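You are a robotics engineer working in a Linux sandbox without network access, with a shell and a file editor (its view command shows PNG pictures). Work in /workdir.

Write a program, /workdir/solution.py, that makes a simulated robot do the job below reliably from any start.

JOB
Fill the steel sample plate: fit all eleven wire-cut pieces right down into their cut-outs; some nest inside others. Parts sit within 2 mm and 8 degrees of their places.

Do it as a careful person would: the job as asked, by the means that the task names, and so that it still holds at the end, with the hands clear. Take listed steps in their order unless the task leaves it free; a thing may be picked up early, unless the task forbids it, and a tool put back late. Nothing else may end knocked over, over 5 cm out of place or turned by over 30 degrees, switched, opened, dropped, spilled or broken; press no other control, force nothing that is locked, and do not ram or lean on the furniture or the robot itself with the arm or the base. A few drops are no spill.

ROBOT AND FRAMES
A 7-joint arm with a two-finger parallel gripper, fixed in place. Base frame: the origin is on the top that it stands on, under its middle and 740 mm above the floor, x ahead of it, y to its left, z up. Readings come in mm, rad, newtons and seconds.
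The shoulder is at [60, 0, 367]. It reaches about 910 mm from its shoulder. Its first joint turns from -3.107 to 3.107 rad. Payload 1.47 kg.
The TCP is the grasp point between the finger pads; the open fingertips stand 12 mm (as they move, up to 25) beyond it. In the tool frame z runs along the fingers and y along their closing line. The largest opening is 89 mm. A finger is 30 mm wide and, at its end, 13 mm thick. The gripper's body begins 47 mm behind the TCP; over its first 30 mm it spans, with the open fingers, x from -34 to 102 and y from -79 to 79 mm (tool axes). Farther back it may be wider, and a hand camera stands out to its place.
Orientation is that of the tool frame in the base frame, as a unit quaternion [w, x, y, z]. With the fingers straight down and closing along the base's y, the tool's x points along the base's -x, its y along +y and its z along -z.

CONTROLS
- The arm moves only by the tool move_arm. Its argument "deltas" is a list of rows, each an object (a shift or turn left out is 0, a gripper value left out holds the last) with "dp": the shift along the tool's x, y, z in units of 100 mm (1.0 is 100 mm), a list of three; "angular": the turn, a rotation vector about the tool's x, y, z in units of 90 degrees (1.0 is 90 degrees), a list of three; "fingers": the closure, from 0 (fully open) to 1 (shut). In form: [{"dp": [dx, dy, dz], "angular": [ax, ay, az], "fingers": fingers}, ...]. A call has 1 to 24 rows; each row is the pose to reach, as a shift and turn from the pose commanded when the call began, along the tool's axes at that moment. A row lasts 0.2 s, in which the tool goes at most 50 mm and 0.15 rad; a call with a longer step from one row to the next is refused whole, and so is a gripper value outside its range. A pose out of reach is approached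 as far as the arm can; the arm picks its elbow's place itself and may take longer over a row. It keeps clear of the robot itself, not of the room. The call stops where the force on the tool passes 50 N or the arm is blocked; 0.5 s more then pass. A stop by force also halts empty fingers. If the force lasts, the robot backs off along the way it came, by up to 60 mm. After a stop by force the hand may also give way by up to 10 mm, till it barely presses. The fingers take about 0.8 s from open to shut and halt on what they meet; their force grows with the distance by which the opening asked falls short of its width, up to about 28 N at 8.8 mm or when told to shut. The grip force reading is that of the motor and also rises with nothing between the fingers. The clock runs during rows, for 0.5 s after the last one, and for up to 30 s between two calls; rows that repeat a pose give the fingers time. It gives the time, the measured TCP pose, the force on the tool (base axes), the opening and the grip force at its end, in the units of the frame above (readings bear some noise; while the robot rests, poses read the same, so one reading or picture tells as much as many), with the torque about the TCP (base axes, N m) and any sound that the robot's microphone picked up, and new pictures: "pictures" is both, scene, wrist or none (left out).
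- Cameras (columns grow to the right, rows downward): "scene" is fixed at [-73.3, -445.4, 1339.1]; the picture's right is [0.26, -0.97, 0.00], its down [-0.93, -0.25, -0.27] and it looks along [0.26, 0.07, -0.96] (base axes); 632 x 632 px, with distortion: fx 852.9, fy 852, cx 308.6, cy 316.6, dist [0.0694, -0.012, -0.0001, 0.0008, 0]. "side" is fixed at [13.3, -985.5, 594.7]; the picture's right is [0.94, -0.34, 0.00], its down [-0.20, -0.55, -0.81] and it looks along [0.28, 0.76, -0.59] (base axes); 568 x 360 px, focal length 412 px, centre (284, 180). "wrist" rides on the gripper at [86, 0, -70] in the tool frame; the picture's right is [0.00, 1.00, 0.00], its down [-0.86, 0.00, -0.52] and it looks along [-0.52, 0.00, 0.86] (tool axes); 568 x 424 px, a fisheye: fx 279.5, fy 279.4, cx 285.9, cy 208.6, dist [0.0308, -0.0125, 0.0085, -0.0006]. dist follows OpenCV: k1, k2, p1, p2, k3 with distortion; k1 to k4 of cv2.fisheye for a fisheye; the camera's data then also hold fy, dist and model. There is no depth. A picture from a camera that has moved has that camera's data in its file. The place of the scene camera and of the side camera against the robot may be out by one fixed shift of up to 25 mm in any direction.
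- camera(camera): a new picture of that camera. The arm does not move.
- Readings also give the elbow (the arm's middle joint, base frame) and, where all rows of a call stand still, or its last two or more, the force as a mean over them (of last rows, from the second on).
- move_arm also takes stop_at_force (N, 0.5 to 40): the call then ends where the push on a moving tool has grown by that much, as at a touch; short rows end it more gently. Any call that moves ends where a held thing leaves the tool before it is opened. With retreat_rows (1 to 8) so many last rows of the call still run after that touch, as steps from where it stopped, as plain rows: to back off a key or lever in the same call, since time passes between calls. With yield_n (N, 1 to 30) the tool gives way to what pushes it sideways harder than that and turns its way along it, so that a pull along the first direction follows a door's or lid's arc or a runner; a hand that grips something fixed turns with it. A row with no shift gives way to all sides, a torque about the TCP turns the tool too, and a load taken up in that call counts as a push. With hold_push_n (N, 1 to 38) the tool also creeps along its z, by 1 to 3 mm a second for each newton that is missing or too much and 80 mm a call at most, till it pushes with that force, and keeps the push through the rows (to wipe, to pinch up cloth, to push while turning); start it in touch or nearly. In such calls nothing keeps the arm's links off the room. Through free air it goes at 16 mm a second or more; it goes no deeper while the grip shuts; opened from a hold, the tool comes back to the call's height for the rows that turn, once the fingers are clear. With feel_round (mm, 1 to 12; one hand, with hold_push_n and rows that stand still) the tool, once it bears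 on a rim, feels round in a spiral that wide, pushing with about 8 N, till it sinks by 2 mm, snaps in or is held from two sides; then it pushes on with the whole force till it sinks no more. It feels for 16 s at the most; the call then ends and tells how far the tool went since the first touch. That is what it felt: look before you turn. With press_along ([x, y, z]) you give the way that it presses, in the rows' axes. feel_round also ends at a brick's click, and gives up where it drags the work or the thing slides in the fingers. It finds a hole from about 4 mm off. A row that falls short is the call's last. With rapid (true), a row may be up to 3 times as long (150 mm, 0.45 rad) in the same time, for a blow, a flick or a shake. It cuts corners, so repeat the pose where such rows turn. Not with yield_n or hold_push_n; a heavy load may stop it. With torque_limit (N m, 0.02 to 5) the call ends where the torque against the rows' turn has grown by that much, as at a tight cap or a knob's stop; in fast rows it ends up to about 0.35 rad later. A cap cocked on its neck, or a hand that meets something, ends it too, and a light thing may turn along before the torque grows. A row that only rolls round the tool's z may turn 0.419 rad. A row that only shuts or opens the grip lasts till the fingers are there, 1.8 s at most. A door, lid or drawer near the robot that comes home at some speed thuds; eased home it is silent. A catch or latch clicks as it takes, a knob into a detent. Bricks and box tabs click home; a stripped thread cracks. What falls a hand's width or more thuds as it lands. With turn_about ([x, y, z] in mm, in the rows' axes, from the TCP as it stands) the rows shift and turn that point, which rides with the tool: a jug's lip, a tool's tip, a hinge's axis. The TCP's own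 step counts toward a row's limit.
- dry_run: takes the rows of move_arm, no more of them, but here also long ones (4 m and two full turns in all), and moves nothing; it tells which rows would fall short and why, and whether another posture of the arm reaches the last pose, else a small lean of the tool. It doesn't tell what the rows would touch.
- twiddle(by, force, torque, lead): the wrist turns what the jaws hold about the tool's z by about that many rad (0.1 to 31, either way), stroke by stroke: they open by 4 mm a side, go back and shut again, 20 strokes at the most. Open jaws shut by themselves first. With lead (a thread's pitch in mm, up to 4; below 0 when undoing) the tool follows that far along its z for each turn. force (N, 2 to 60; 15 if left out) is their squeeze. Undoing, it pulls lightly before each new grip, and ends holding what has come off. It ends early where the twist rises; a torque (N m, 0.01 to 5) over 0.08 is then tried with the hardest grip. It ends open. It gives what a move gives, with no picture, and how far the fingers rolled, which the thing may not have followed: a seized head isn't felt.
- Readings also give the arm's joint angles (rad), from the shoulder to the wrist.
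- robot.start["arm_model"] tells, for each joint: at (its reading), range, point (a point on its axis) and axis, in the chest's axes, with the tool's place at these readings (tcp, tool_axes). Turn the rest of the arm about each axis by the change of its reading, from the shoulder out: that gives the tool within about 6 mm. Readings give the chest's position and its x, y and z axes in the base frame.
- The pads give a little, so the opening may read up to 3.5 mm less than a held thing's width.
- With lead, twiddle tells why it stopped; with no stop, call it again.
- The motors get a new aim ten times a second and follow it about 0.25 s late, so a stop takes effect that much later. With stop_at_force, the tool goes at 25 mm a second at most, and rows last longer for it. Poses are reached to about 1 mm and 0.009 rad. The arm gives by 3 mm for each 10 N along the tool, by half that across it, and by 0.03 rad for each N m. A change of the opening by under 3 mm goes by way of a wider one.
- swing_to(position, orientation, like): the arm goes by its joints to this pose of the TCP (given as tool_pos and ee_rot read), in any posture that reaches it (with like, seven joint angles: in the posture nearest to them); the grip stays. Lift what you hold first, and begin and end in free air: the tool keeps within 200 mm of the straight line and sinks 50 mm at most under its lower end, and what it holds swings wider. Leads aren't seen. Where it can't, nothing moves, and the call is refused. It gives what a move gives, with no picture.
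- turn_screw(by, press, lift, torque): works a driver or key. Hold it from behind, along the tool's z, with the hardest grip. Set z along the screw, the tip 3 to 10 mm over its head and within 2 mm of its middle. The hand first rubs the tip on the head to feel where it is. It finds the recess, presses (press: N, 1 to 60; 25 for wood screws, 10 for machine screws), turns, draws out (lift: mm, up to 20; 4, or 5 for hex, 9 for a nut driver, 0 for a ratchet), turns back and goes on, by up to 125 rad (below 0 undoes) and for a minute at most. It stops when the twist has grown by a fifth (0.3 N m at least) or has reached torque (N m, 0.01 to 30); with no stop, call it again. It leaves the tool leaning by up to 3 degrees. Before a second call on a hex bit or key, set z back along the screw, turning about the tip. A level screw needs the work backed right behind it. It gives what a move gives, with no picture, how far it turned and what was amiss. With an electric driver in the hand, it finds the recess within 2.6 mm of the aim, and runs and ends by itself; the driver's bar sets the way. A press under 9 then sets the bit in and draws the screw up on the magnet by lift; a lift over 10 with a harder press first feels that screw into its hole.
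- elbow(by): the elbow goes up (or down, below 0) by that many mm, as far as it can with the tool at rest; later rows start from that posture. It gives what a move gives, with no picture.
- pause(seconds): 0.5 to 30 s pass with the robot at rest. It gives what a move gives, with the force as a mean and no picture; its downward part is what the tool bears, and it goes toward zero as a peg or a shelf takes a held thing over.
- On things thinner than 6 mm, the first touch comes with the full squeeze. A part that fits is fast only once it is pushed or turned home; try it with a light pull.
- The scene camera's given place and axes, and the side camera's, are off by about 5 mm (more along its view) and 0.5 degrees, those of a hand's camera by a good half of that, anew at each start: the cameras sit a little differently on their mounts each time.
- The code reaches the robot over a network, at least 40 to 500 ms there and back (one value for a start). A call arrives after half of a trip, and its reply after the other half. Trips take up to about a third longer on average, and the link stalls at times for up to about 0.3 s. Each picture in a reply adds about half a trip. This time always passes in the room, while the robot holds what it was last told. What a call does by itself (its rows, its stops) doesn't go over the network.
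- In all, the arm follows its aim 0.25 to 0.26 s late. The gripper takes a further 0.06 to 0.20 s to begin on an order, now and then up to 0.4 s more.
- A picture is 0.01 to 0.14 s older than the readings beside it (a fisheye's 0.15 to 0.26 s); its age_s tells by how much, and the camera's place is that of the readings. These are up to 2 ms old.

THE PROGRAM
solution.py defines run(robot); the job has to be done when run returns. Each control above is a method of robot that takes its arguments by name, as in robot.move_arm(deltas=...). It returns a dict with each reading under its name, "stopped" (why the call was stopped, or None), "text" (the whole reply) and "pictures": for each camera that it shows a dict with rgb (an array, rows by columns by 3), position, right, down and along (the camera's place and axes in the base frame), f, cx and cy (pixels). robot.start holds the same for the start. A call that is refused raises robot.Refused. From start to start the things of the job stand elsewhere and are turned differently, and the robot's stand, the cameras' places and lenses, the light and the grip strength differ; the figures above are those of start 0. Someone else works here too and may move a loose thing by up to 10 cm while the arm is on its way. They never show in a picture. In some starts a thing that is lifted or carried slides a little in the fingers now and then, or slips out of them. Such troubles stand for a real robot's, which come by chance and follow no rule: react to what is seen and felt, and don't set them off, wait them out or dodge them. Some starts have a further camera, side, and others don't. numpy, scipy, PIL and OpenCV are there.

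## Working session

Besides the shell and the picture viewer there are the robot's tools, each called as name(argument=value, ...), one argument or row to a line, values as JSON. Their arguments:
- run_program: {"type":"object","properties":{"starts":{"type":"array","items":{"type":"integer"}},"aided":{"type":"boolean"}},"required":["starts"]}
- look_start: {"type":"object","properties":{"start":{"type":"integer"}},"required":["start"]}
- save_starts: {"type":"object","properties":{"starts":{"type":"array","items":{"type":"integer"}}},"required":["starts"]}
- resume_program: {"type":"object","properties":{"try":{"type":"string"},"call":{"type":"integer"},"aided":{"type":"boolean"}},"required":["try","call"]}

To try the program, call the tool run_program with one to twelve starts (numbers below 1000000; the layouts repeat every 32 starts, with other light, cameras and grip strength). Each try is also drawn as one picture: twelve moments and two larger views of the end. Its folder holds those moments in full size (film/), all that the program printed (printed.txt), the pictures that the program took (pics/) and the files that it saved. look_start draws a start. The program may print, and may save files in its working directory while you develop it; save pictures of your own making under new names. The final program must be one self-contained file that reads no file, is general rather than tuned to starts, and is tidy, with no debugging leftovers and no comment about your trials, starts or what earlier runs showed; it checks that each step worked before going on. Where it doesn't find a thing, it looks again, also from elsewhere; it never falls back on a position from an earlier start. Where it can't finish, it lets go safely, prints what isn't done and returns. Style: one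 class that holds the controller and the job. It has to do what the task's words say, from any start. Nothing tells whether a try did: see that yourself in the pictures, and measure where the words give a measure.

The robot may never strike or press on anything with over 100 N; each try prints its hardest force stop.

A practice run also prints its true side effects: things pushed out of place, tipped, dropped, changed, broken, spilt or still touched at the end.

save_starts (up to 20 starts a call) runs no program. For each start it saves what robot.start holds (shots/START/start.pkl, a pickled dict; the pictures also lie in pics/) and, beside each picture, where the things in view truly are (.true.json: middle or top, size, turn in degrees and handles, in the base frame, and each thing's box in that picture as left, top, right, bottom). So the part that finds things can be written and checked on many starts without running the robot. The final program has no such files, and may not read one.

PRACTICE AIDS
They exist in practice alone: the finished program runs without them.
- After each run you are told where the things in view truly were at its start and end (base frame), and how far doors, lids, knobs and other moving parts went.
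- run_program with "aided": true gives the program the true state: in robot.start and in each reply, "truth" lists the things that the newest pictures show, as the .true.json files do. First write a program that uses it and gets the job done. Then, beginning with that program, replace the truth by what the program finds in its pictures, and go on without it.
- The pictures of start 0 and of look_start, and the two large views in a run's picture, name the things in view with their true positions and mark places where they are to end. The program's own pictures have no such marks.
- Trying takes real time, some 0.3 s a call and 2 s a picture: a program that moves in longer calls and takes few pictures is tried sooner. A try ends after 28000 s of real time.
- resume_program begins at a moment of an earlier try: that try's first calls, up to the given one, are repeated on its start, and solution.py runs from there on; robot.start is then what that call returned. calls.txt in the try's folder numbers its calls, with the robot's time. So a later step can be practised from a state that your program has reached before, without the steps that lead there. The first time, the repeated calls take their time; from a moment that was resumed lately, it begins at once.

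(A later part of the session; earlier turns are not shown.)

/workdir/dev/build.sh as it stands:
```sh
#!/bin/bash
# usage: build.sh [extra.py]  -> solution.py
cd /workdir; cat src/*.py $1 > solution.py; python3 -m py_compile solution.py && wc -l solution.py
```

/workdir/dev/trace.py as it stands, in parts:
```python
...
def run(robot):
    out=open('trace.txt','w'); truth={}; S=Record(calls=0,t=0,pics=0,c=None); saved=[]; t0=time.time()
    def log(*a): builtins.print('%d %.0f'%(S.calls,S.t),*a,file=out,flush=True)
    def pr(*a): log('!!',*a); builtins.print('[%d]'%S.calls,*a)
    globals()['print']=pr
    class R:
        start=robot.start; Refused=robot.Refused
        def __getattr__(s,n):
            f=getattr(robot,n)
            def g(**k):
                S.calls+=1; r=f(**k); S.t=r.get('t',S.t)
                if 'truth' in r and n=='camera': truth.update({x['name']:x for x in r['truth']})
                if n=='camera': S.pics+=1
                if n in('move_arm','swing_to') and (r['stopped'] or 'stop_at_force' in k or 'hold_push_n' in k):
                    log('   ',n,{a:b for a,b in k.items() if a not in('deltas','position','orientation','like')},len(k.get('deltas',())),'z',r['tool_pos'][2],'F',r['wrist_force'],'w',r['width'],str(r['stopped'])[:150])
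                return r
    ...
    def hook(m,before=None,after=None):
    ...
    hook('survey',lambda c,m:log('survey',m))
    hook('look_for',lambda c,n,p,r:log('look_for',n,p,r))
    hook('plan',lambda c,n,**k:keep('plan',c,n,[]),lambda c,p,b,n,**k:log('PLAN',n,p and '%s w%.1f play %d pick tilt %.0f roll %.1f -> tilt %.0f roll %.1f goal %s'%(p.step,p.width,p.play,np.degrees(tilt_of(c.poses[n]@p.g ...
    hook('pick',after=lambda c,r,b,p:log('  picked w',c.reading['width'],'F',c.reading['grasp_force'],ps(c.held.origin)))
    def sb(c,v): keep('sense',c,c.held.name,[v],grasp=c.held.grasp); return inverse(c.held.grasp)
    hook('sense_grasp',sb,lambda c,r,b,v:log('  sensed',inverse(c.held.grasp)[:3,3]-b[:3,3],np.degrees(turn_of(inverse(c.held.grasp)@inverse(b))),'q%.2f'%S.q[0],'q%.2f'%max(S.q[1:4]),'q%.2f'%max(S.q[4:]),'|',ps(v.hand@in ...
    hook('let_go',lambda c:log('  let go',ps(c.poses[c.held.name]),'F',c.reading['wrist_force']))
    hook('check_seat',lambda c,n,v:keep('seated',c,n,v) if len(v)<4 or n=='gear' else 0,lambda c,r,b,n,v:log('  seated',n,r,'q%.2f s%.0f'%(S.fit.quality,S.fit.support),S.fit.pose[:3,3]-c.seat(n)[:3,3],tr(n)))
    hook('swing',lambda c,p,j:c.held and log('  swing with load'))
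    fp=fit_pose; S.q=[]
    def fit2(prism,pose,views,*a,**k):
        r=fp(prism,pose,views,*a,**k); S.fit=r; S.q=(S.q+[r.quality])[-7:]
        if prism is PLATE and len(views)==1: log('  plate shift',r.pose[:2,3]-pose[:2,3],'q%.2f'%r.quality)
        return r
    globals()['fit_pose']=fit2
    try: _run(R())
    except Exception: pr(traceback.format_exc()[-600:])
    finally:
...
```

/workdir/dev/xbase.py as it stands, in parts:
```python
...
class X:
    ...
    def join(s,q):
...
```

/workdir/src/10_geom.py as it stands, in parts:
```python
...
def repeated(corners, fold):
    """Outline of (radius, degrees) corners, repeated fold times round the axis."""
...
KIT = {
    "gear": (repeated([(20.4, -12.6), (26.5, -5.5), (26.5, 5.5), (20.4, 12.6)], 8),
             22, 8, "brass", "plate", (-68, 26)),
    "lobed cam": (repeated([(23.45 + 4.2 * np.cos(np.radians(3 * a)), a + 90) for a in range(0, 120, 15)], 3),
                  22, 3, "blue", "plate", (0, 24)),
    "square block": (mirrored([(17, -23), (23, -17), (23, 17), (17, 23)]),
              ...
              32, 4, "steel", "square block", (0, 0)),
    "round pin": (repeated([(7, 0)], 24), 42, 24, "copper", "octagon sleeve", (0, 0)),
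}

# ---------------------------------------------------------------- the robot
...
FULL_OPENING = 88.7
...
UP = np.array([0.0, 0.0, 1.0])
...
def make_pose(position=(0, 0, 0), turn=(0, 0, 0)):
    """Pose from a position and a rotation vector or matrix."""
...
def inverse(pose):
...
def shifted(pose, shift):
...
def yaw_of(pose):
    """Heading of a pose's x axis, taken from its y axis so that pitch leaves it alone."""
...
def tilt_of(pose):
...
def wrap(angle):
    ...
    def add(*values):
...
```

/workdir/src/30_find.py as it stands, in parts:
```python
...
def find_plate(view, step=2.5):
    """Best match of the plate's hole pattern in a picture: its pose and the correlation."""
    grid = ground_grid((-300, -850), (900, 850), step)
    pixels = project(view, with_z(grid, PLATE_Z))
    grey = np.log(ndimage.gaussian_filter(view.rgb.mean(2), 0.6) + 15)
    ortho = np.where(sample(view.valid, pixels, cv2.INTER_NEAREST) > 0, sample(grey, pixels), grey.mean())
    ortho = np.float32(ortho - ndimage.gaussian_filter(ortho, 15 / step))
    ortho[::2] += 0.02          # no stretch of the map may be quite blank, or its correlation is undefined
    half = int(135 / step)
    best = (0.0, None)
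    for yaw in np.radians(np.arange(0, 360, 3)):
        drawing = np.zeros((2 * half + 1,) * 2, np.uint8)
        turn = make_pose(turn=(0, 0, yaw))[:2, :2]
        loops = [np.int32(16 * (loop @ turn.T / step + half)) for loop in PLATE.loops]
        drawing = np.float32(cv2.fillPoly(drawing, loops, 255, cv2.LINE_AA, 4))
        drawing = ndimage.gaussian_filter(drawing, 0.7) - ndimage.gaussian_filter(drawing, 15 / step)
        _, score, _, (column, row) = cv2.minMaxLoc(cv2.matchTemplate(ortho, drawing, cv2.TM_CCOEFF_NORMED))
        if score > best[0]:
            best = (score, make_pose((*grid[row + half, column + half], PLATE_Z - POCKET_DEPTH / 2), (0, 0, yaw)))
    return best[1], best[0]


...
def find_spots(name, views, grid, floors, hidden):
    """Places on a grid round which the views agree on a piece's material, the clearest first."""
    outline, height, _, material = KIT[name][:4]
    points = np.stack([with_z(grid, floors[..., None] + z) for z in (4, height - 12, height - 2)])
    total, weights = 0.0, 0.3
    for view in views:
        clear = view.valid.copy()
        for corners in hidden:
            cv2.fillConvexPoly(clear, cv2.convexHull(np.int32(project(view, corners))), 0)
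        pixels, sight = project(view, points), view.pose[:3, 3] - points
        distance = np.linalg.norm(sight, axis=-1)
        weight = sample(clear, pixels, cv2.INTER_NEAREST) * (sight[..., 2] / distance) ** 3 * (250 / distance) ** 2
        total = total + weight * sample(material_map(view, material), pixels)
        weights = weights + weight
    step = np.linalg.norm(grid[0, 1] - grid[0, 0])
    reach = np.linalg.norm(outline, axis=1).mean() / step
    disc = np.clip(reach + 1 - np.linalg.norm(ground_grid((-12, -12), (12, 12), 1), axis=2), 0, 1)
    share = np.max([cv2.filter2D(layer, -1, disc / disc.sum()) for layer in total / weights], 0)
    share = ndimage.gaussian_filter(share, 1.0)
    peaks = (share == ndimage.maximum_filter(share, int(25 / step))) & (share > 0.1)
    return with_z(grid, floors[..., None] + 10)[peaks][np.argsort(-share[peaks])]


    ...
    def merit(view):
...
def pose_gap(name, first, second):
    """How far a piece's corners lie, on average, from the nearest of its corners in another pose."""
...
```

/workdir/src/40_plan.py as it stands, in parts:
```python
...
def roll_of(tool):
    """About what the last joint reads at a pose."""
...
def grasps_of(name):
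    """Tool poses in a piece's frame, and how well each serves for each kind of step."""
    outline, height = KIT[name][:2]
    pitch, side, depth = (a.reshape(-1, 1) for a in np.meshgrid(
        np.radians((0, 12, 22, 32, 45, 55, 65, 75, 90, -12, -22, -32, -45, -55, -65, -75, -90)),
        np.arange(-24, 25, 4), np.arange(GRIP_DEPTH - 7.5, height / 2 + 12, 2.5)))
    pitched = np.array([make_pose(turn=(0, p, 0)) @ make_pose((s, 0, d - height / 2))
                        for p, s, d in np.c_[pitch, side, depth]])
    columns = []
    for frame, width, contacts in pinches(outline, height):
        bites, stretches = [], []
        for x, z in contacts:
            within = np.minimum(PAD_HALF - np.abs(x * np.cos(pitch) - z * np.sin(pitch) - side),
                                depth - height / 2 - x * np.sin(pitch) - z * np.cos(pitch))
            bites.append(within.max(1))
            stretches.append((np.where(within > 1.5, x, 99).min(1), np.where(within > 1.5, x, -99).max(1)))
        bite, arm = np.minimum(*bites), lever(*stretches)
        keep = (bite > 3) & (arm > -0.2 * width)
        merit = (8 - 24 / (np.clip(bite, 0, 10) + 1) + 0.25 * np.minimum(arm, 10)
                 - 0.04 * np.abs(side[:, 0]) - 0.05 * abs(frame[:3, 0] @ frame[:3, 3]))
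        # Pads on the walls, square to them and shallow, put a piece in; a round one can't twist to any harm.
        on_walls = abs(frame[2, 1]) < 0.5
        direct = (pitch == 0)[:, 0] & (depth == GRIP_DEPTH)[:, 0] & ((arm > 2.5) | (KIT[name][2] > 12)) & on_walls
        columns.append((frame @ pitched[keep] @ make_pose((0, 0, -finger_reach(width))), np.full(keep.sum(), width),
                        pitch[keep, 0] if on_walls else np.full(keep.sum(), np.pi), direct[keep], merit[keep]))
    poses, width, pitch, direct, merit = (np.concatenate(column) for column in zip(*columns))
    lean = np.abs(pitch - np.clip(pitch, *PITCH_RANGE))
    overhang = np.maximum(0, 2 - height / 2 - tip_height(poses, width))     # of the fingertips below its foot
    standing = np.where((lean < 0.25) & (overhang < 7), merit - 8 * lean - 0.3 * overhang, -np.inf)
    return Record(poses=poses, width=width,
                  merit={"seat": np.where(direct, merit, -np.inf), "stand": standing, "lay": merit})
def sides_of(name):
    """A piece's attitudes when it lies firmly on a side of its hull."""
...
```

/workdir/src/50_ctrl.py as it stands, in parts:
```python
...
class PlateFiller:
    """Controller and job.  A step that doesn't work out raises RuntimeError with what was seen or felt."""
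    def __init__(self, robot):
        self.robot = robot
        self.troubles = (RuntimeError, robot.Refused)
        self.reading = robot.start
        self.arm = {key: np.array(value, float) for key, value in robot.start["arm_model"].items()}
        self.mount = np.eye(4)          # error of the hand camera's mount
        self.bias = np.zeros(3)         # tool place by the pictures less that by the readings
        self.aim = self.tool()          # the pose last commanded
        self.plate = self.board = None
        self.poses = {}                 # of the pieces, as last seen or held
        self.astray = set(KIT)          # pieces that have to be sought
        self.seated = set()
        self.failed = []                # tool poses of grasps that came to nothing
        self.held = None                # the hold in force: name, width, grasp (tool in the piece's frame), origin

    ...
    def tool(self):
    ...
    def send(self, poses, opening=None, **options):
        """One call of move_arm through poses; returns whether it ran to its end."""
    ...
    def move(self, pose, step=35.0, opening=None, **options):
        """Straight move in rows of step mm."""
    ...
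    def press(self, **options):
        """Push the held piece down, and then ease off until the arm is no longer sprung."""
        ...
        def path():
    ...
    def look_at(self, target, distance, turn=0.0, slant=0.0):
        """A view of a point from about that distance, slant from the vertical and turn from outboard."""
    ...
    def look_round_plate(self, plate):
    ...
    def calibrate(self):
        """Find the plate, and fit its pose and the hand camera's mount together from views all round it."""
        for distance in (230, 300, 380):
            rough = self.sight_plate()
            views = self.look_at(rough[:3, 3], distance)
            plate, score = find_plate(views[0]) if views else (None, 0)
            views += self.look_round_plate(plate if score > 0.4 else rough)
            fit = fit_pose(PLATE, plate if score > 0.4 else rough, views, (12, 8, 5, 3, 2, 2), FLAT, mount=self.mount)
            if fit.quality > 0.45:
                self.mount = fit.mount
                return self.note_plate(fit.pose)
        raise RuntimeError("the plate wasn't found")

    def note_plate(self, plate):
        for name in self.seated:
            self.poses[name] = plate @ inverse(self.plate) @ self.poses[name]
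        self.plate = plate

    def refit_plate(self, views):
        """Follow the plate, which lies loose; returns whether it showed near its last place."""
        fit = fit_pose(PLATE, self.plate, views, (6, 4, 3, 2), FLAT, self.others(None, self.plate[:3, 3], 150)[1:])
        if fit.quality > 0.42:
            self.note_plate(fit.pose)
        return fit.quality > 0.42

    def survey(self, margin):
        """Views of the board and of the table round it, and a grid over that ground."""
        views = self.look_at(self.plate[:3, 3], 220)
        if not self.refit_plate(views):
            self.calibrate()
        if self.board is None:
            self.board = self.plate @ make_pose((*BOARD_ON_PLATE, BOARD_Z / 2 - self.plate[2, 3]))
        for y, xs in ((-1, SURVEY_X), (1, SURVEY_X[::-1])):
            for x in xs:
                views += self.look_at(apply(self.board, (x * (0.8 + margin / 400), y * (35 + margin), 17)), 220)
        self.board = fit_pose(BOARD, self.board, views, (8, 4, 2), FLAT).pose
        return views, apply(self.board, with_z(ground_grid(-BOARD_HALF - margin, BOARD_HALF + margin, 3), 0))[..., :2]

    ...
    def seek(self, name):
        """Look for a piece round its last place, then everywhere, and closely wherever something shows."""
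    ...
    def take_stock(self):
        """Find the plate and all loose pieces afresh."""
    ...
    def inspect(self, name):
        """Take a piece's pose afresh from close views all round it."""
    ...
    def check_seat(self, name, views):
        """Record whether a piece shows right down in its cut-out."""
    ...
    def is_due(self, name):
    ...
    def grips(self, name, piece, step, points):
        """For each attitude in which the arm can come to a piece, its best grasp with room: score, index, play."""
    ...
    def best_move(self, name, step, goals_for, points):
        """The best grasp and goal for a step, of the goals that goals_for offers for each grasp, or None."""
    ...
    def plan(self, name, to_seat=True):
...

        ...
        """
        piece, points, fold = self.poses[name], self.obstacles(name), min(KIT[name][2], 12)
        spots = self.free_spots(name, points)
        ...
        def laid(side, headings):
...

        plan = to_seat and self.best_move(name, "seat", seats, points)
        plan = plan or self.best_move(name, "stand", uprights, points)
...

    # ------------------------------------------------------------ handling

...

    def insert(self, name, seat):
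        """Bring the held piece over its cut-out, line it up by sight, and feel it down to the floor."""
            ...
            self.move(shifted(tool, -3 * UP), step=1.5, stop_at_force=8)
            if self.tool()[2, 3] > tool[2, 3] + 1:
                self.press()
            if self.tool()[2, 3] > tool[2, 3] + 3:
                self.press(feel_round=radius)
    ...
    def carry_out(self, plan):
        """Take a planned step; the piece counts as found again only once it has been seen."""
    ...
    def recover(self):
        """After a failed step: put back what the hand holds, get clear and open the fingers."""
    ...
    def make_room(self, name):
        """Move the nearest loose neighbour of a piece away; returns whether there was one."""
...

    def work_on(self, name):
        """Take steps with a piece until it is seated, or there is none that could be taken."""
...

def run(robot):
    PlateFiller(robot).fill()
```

View /tmp/pin.png

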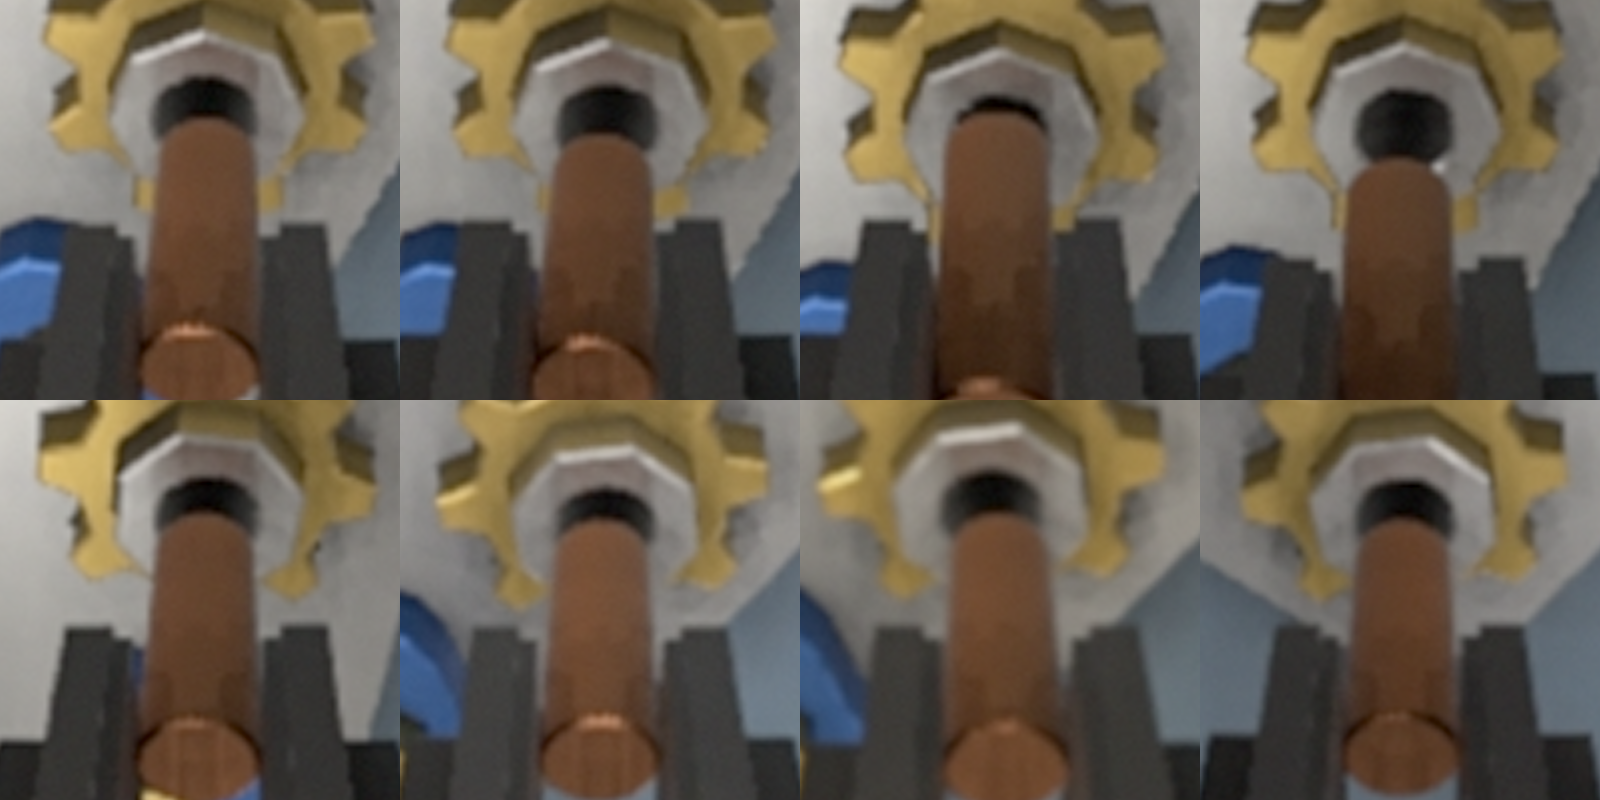

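```bash
cd /workdir && grep -hoE "truth \[[^]]*\] yaw [-0-9.]+ tilt [0-9]+" runs/*/trace.txt | awk '{print $NF}' | sort -n | uniq -c | tail -12; grep -h "PLAN.* stand " runs/012_*/trace.txt | cut -c1-120; grep -h "'stop_at_force': 8\|hold_push" runs/012_*/trace.txt | grep -v "None$" | sed 's/.* w [0-9.]* //' | sed 's/row [0-9]*//' | sort | uniq -c
```

```text
      5 13
      7 15
      6 16
      1 18
      2 19
      2 22
      4 23
      4 24
      2 26
      2 27
      2 28
     77 90
243 390 PLAN fir tree root stand w32.0 play 4 pick tilt 47 roll 1.0 -> tilt 45 roll 1.7 goal [ 170.66 -369.71   24.73] y
356 562 PLAN hexagon stand w20.8 play 8 pick tilt 12 roll -0.0 -> tilt 12 roll 0.0 goal [ 190.68 -269.71   26.  ] yaw 26
129 172 PLAN lobed cam stand w48.0 play 8 pick tilt 11 roll -0.1 -> tilt 22 roll -0.0 goal [408.92 170.27  21.  ] yaw 86
329 464 PLAN cross stand w25.5 play 8 pick tilt 12 roll 0.4 -> tilt 12 roll 0.0 goal [ 68.82 289.97  26.  ] yaw 43 tilt 
386 546 PLAN round pin stand w13.9 play 8 pick tilt 58 roll 1.8 -> tilt 32 roll 1.5 goal [148.75 370.04  31.  ] yaw 127 
67 88 PLAN gear stand w50.7 play 8 pick tilt 12 roll -0.2 -> tilt 12 roll 0.0 goal [352.87 170.67  21.  ] yaw 8 tilt 0.0
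322 503 PLAN hexagon stand w24.0 play 8 pick tilt 36 roll -0.6 -> tilt 55 roll -0.8 goal [ 579.11 -140.49   26.  ] yaw 3
246 339 PLAN octagon sleeve stand w26.8 play 8 pick tilt 32 roll -0.0 -> tilt 32 roll 0.0 goal [350.61   8.74  26.  ] ya
330 466 PLAN hexagon stand w24.0 play 8 pick tilt 45 roll 1.2 -> tilt 45 roll 1.6 goal [190.58 348.73  26.  ] yaw -22 ti
162 246 PLAN tee piece stand w29.0 play 8 pick tilt 22 roll -1.1 -> tilt 22 roll -0.8 goal [349.29  69.48  21.  ] yaw -1
266 408 PLAN fir tree root stand w28.0 play 8 pick tilt 35 roll 1.5 -> tilt 55 roll 1.7 goal [ 169.73 -390.69   21.  ] y
366 565 PLAN octagon sleeve stand w26.8 play 8 pick tilt 35 roll 1.6 -> tilt 55 roll 1.6 goal [ 269.73 -390.6    26.  ] 
434 672 PLAN cross stand w25.5 play 8 pick tilt 12 roll -0.7 -> tilt 12 roll -0.8 goal [349.3   49.48  26.  ] yaw 11 til
67 83 PLAN gear stand w50.7 play 8 pick tilt 22 roll -0.1 -> tilt 22 roll 0.0 goal [297.93 169.8   21.  ] yaw 13 tilt 0.
276 414 PLAN flatted disc stand w27.9 play 8 pick tilt 25 roll -1.5 -> tilt 55 roll -1.6 goal [ 467.8  -197.82   23.26] 
113 169 PLAN lobed cam stand w48.0 play 8 pick tilt 22 roll -0.0 -> tilt 22 roll 0.0 goal [171.44 330.19  21.  ] yaw -16
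274 415 PLAN flatted disc stand w27.9 play 8 pick tilt 37 roll 0.2 -> tilt 55 roll -0.0 goal [231.68 470.08  24.29] yaw 
418 644 PLAN cross stand w25.5 play 8 pick tilt 45 roll -1.5 -> tilt 45 roll -1.6 goal [171.51 370.19  26.  ] yaw -150 t
67 88 PLAN gear stand w50.7 play 8 pick tilt 22 roll 0.1 -> tilt 22 roll 0.0 goal [369.72 168.8   21.  ] yaw -39 tilt 0.
288 460 PLAN flatted disc stand w27.9 play 8 pick tilt 26 roll 0.8 -> tilt 55 roll -0.0 goal [569.72 169.16  24.27] yaw 
294 554 PLAN fir tree root stand w32.0 play 8 pick tilt 48 roll 1.5 -> tilt 45 roll 1.7 goal [469.87 171.22  24.73] yaw 
399 735 PLAN hexagon stand w24.0 play 8 pick tilt 36 roll -1.4 -> tilt 55 roll -1.6 goal [469.83 191.22  26.  ] yaw -63 
180 290 PLAN tee piece stand w29.0 play 8 pick tilt 12 roll -0.3 -> tilt 12 roll 0.0 goal [204.51 260.75  21.  ] yaw 61 
295 481 PLAN hexagon stand w24.0 play 8 pick tilt 35 roll 0.4 -> tilt 55 roll 0.0 goal [558.46  -7.43  26.  ] yaw 179 ti
354 575 PLAN cross stand w27.0 play 8 pick tilt 36 roll -0.8 -> tilt 55 roll -1.6 goal [501.89  -7.51  26.  ] yaw 91 til
213 323 PLAN flatted disc stand w27.9 play 8 pick tilt 58 roll -1.4 -> tilt 32 roll -0.8 goal [ 411.28 -169.69   21.  ] 
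67 85 PLAN gear stand w50.7 play 8 pick tilt 12 roll -0.4 -> tilt 12 roll 0.0 goal [ 309.4  -148.95   21.  ] yaw -8 tilt
124 194 PLAN lobed cam stand w48.0 play 8 pick tilt 13 roll -0.2 -> tilt 22 roll -0.0 goal [ 169.44 -368.98   21.  ] yaw
283 438 PLAN flatted disc stand w27.9 play 8 pick tilt 37 roll -0.7 -> tilt 55 roll 0.0 goal [ 229.47 -508.97   22.85] y
368 567 PLAN hexagon stand w24.0 play 8 pick tilt 37 roll -0.6 -> tilt 55 roll 0.0 goal [ 209.46 -488.97   26.  ] yaw 47
     10 stopped in : it sank and bears again, or is held from two sides; the commanded pose is now the measured one
    120 stopped in : the force on the tool changed by as much as was asked; the commanded pose now lies on the row's line, as far along as the tool got
```

```bash
cd /workdir && cp -r src dev/src_v2 && python3 - <<'E'
import re
def sub(path,a,b):
    s=open(path).read(); assert s.count(a)==1,(path,a,s.count(a)); open(path,'w').write(s.replace(a,b))
G,F,P,C='src/10_geom.py','src/30_find.py','src/40_plan.py','src/50_ctrl.py'
sub(G,'''42, 24, "copper", "octagon sleeve", (0, 0)),
}
''','''42, 8, "copper", "octagon sleeve", (0, 0)),
}
# The pin looks round but bears on eight flats, in the pads and in its bore; which way they face can only be felt.
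HIDDEN_FLATS = {"round pin": repeated([(7.58, 22.5)], 8)}
''')
sub(F,"best = (0.0, None)","best = (-np.inf, None)")
sub(F,"total, weights = 0.0, 0.3","total, weights = np.zeros(points.shape[:-1]), 0.3")
sub(P,'''    outline, height = KIT[name][:2]
    pitch, side''','''    outline, height = HIDDEN_FLATS.get(name, KIT[name][0]), KIT[name][1]
    pitch, side''')
sub(P,"put a piece in; a round one can't twist to any harm.","put a piece in.")
sub(P,"& ((arm > 2.5) | (KIT[name][2] > 12)) & on_walls","& (arm > 2.5) & on_walls")
sub(C,'''        self.plate = self.board = None
''','''        self.plate = self.board = None
        self.plate_seen = False         # at the last look for it
''')
sub(C,'''        self.plate = plate

''','''        self.plate, self.plate_seen = plate, True

''')
sub(C,'''        if fit.quality > 0.42:
            self.note_plate(fit.pose)
        return fit.quality > 0.42
''','''        self.plate_seen = fit.quality > 0.42
        if self.plate_seen:
            self.note_plate(fit.pose)
        return self.plate_seen
''')
sub(C,'''                return self.note_plate(fit.pose)
''','''                self.note_plate(fit.pose)
                return
''')
sub(C,'''        views = self.look_at(self.plate[:3, 3], 220)
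        if not self.refit_plate(views):
''','''        if self.plate is None:
            self.calibrate()
        views = self.look_at(self.plate[:3, 3], 220)
        if not self.refit_plate(views):
''')
sub(C,"min(KIT[name][2], 12)","KIT[name][2]")
s=open(C).read()
a=s.index('        plan = to_seat and self.best_move'); b=s.index('    # ------------------------------------------------------------ handling')
s=s[:a]+'''        def steps():
            if to_seat:
                yield "seat", seats
            yield "stand", uprights
            if tilt_of(piece) > 0.7:
                for side in [piece] + list(sides_of(name) if fold == 1 else ()):
                    goals = [goal for goal in laid(side, (1.57, -1.57)) if any(self.grips(name, goal, "stand", points))]
                    if goals:
                        yield "lay", lambda _: goals
                goals = [goal for goal in laid(piece, (0, 1.57, -1.57, 3.14)) if pose_gap(name, goal, piece) > 10]
                yield "lay", lambda _: goals

        return next(filter(None, (self.best_move(name, *step, points) for step in steps())), None)

'''+s[b:]
a=s.index('    def work_on'); b=s.index('def run(robot)')
s=s[:a]+'''    def advance(self, name):
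        """Take the next step with a piece that has been found; returns whether there was one."""
        if tilt_of(self.poses[name]) > 0.02:
            self.inspect(name)
        plan = self.plan(name)
        if not plan:
            return self.make_room(name)
        self.carry_out(plan)
        return True

    def work_on(self, name):
        """Take steps with a piece until it is seated, or there is none that could be taken."""
        failures = 0
        for _ in range(14):
            try:
                if failures == 3 or not self.plate_seen:
                    failures = 0
                    self.take_stock()
                if name in self.astray:
                    self.seek(name)
                if name in self.astray:
                    print(f"{name}: it wasn't found")
                    break
                if name in self.seated:
                    break
                if not self.advance(name):
                    print(f"{name}: no room to grip it")
                    break
            except self.troubles as trouble:
                print(f"{name}: {trouble}")
                failures += 1
                self.astray.add(name)
                self.recover()

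    def work_through(self):
        """Seat the pieces in their order and then look them all over; returns whether the plate is full."""
        if not self.plate_seen:
            self.take_stock()
        for name in KIT:
            if name not in self.seated and self.is_due(name):
                self.work_on(name)
        views = self.look_round_plate(self.plate)
        if not self.refit_plate(views):
            raise RuntimeError("the plate doesn't show where it was")
        for name in KIT:
            if name in self.seated and not self.check_seat(name, views):
                print(f"{name}: it no longer shows right down in its cut-out")
        return len(self.seated) == len(KIT)

    def fill(self):
        for _ in range(3):
            try:
                if self.work_through():
                    return
            except self.troubles as trouble:
                print(trouble)
            finally:
                self.recover()
        missing = [name for name in KIT if name not in self.seated]
        print("not done:", ", ".join(missing) or "the last look at the plate")


'''+s[b:]
open(C,'w').write(s)
sub(C,'''    def insert(self, name, seat):''','''    def twist_in(self, tool):
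        """Turn the held piece on the rim under a light push, and take it down to the tool's height once it sinks."""
        rim, grasp = self.tool()[2, 3], self.held.grasp
        way = np.sign(roll_of(tool)) or 1.0
        for _ in range(8):
            self.send([self.aim @ inverse(grasp) @ make_pose(turn=(0, 0, way * angle)) @ grasp
                       for angle in (0.04, 0.08, 0.12, 0.12, 0.12)], hold_push_n=4)
            self.aim = self.tool()
            if self.aim[2, 3] < rim - 3:
                self.move(shifted(self.aim, (tool[2, 3] - 3 - self.aim[2, 3]) * UP), step=1.5, stop_at_force=8)
                break

    def insert(self, name, seat):''')
sub(C,'''            if self.tool()[2, 3] > tool[2, 3] + 1:
                self.press()
''','''            if name in HIDDEN_FLATS and self.tool()[2, 3] > tool[2, 3] + depth - 5:
                self.twist_in(tool)
            if self.tool()[2, 3] > tool[2, 3] + 1:
                self.press()
''')
E
cat dev/t7.py; cat dev/layouts.py | head -30
```

```text
from core import *
import os
def chain(c,n,label):
    t=time.time(); keep=c.poses[n]; steps=[]
    for k in range(5):
        p=c.plan(n)
        if not p: steps.append('NONE'); break
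        a=c.poses[n]@p.grasp; b=p.goal@p.grasp
        steps.append('%s(w%.0f p%d %.0f>%.0f sc%.0f%s)'%(p.step,p.width,p.play,np.degrees(tilt_of(a)),np.degrees(tilt_of(b)),p.score,'' if p.step=='seat' else ' r%.0f z%.0f t%.0f'%(reach_of(b[:3,3]),p.goal[2,3],np.degrees(tilt_of(p.goal)))))
        if p.step=='seat': break
        c.poses[n]=p.goal if p.step=='lay' else make_pose((*p.goal[:2,3],10+KIT[n][1]/2),(0,0,yaw_of(p.goal)))
    c.poses[n]=keep
    if len(steps)>1 or 'p8' not in steps[0]: print('   ',label,n,*steps,'%.0fs'%(time.time()-t),flush=True)
def world(f):
    D=load(f); c=PlateFiller(R0); c.plate=D.plate
    cache=f.replace('log.pkl','world2.pkl')
    if os.path.exists(cache): c.board,c.poses,c.astray=pickle.load(open(cache,'rb'))
    else:
        V=D.cal[:1]+D.survey; it=iter([[v] for v in V]+[[]]*5); c.look_at=lambda *a:next(it); c.take_stock()
        for n in KIT:
            vs=[v for v in D.views if v.tag==n]
            if vs and n in c.poses: c.look_round=lambda *a:vs; c.inspect(n)
        pickle.dump((c.board,c.poses,c.astray),open(cache,'wb'))
    return c,D
if __name__=='__main__':
  for f in LOGS[int(sys.argv[1])::2]:
    c,D=world(f)
    print(f.split('/')[-2],'astray',c.astray,'worst %.1f'%max(np.linalg.norm(apply(P,bbox_mid(n))-D.truth[n]['centre']) for n,P in c.poses.items()))
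    for n in KIT:
        if n not in c.astray: chain(c,n,'t%d'%D.truth[n]['tilt'])
import json,glob,numpy as np
for s in range(32):
    T={}
    for s2 in (s,s+32):
      for f in glob.glob(f'/workdir/shots/{s2}/pics/*.true.json'):
        t=json.load(open(f)); t=t['things'] if isinstance(t,dict) else t
        for x in t: T[x['name']]=x
    p=T.get('sample plate')
    if p is None:
        b=T.get('sample kit board'); 
        if b is None: print(s,'none',list(T)); continue
        a=np.radians(b['yaw']); p={'yaw':b['yaw'],'centre':np.array(b['centre'])-55*np.array([-np.sin(a),np.cos(a),0])}
    out=[]
    for n,x in T.items():
        if n in('sample plate','sample kit board') or 'centre' not in x or 'case' in n: continue
        c=np.array(x['centre']); a=np.radians(p['yaw']); d=c[:2]-p['centre'][:2]; l=np.array([np.cos(a)*d[0]+np.sin(a)*d[1],-np.sin(a)*d[0]+np.cos(a)*d[1]-55])
        r=np.hypot(c[0]-60,c[1])
        if x.get('tilt',0)>2 or r<200 or x['foot_top_z'][0]!=10: 
            out.append(f"{n.split()[-1]}:t{x['tilt']:.0f} z{c[2]:.0f} ({l[0]:.0f},{l[1]:.0f}) r{r:.0f}")
    print(s,np.round(p['centre'][:2]),p['yaw'],len(T),'; '.join(out))
```

```bash
cd /workdir && export OMP_NUM_THREADS=1 OPENBLAS_NUM_THREADS=1 && sed -i 's/way = np.sign(roll_of(tool)) or 1.0/way = 1 if roll_of(tool) > 0 else -1/' src/50_ctrl.py && python3 - <<'E'
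s=open('dev/trace.py').read()
s=s.replace("    hook('swing'","    hook('twist_in',after=lambda c,r,b,t:log('  twisted to z',c.tool()[2,3]-t[2,3],'turn',np.degrees(wrap(yaw_of(c.tool())-yaw_of(t)))))\n    hook('swing'")
open('dev/trace.py','w').write(s)
s=s.replace("                S.calls+=1; r=f(**k)","""                c=S.c
                if n=='move_arm' and c and c.held and list(k)==['deltas'] and len(k['deltas'])>=3 and 'fingers' not in k['deltas'][0] and rng.random()<0.16 and S.drops<7:
                    rows=k['deltas']; i=max(rng.integers(len(rows)),rng.integers(len(rows)))
                    rows=(rows+[dict(rows[-1]) for _ in range(6)])[:24]; i=min(i,18)
                    for j in range(i,len(rows)): rows[j]['fingers']=float(1-(c.reading['width']+7)/FULL_OPENING) if j<i+3 else 1.0
                    k['deltas']=rows; S.drops+=1; log('DROP',c.held.name,i,len(rows))
                S.calls+=1; r=f(**k)""")
s=s.replace("saved=[]; t0","S.drops=0; rng=np.random.default_rng(int(abs(robot.start['pictures']['scene']['position'][0])*1000)); saved=[]; t0")
s=s.replace("    hook('twist_in'","    hook('fill',lambda c:setattr(S,'c',c))\n    hook('twist_in'")
s=s.replace("    fp=fit_pose;","""    nt=PlateFiller.note; flipped=set()
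    def note2(c,n,p):
        nt(c,n,p)
        if tilt_of(p)>1.4 and n not in flipped and n in('tee piece','hexagon','cross'): flipped.add(n); c.poses[n]=c.poses[n]@make_pose(turn=(0,np.pi,0)); log('FLIP',n)
    PlateFiller.note=note2
    fp=fit_pose;""")
open('dev/stress.py','w').write(s)
E
python3 - <<'E'
import sys; sys.path.insert(0,'/workdir/dev')
from core import *
g=grasps_of('round pin'); k=np.flatnonzero(g.merit['seat']>-np.inf); print(len(g.poses),len(k),sorted(set(np.round(np.degrees(yaw_of(g.poses[k]))))),set(np.round(g.width[k],2)))
E
cd dev && (python3 t7.py 0 > /tmp/a0 2>&1 & python3 t7.py 1 > /tmp/a1 2>&1; wait); cat /tmp/a0 /tmp/a1 | cut -c1-170 | grep -E "astray|NONE|pin|Error|Trace"
```

```text
31464 56 [np.float64(-135.0), np.float64(-90.0), np.float64(-45.0), np.float64(0.0), np.float64(45.0), np.float64(90.0), np.float64(135.0), np.float64(180.0)] {np.float64(14.01)}
009_start4 astray set() worst 8.0
008_start7 astray set() worst 7.2
009_start11 astray set() worst 6.6
    t90 round pin stand(w14 p8 36>55 sc11 r401 z31 t0) seat(w14 p8 0>0 sc16) 4s
008_start15 astray set() worst 5.3
008_start20 astray set() worst 7.0
009_start22 astray set() worst 1.5
009_start27 astray set() worst 7.0
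009_start31 astray {'tee piece'} worst 6.9
008_start6 astray set() worst 2.6
009_start10 astray set() worst 7.8
009_start13 astray {'tee piece'} worst 1.9
009_start16 astray set() worst 7.3
009_start21 astray set() worst 5.8
009_start24 astray set() worst 5.7
009_start28 astray {'tee piece'} worst 6.0
009_start32 astray set() worst 6.1
```

```bash
cd /workdir && grep -h "recognise 11" runs/012_*/trace.txt; dev/build.sh dev/stress.py
```

```text
67 89 recognise 11 astray set()
67 79 recognise 11 astray set()
67 88 recognise 11 astray set()
67 79 recognise 11 astray set()
73 90 recognise 11 astray set()
67 83 recognise 11 astray set()
67 86 recognise 11 astray set()
67 88 recognise 11 astray set()
67 98 recognise 11 astray set()
69 97 recognise 11 astray set()
67 82 recognise 11 astray set()
67 85 recognise 11 astray set()
1527 solution.py
```

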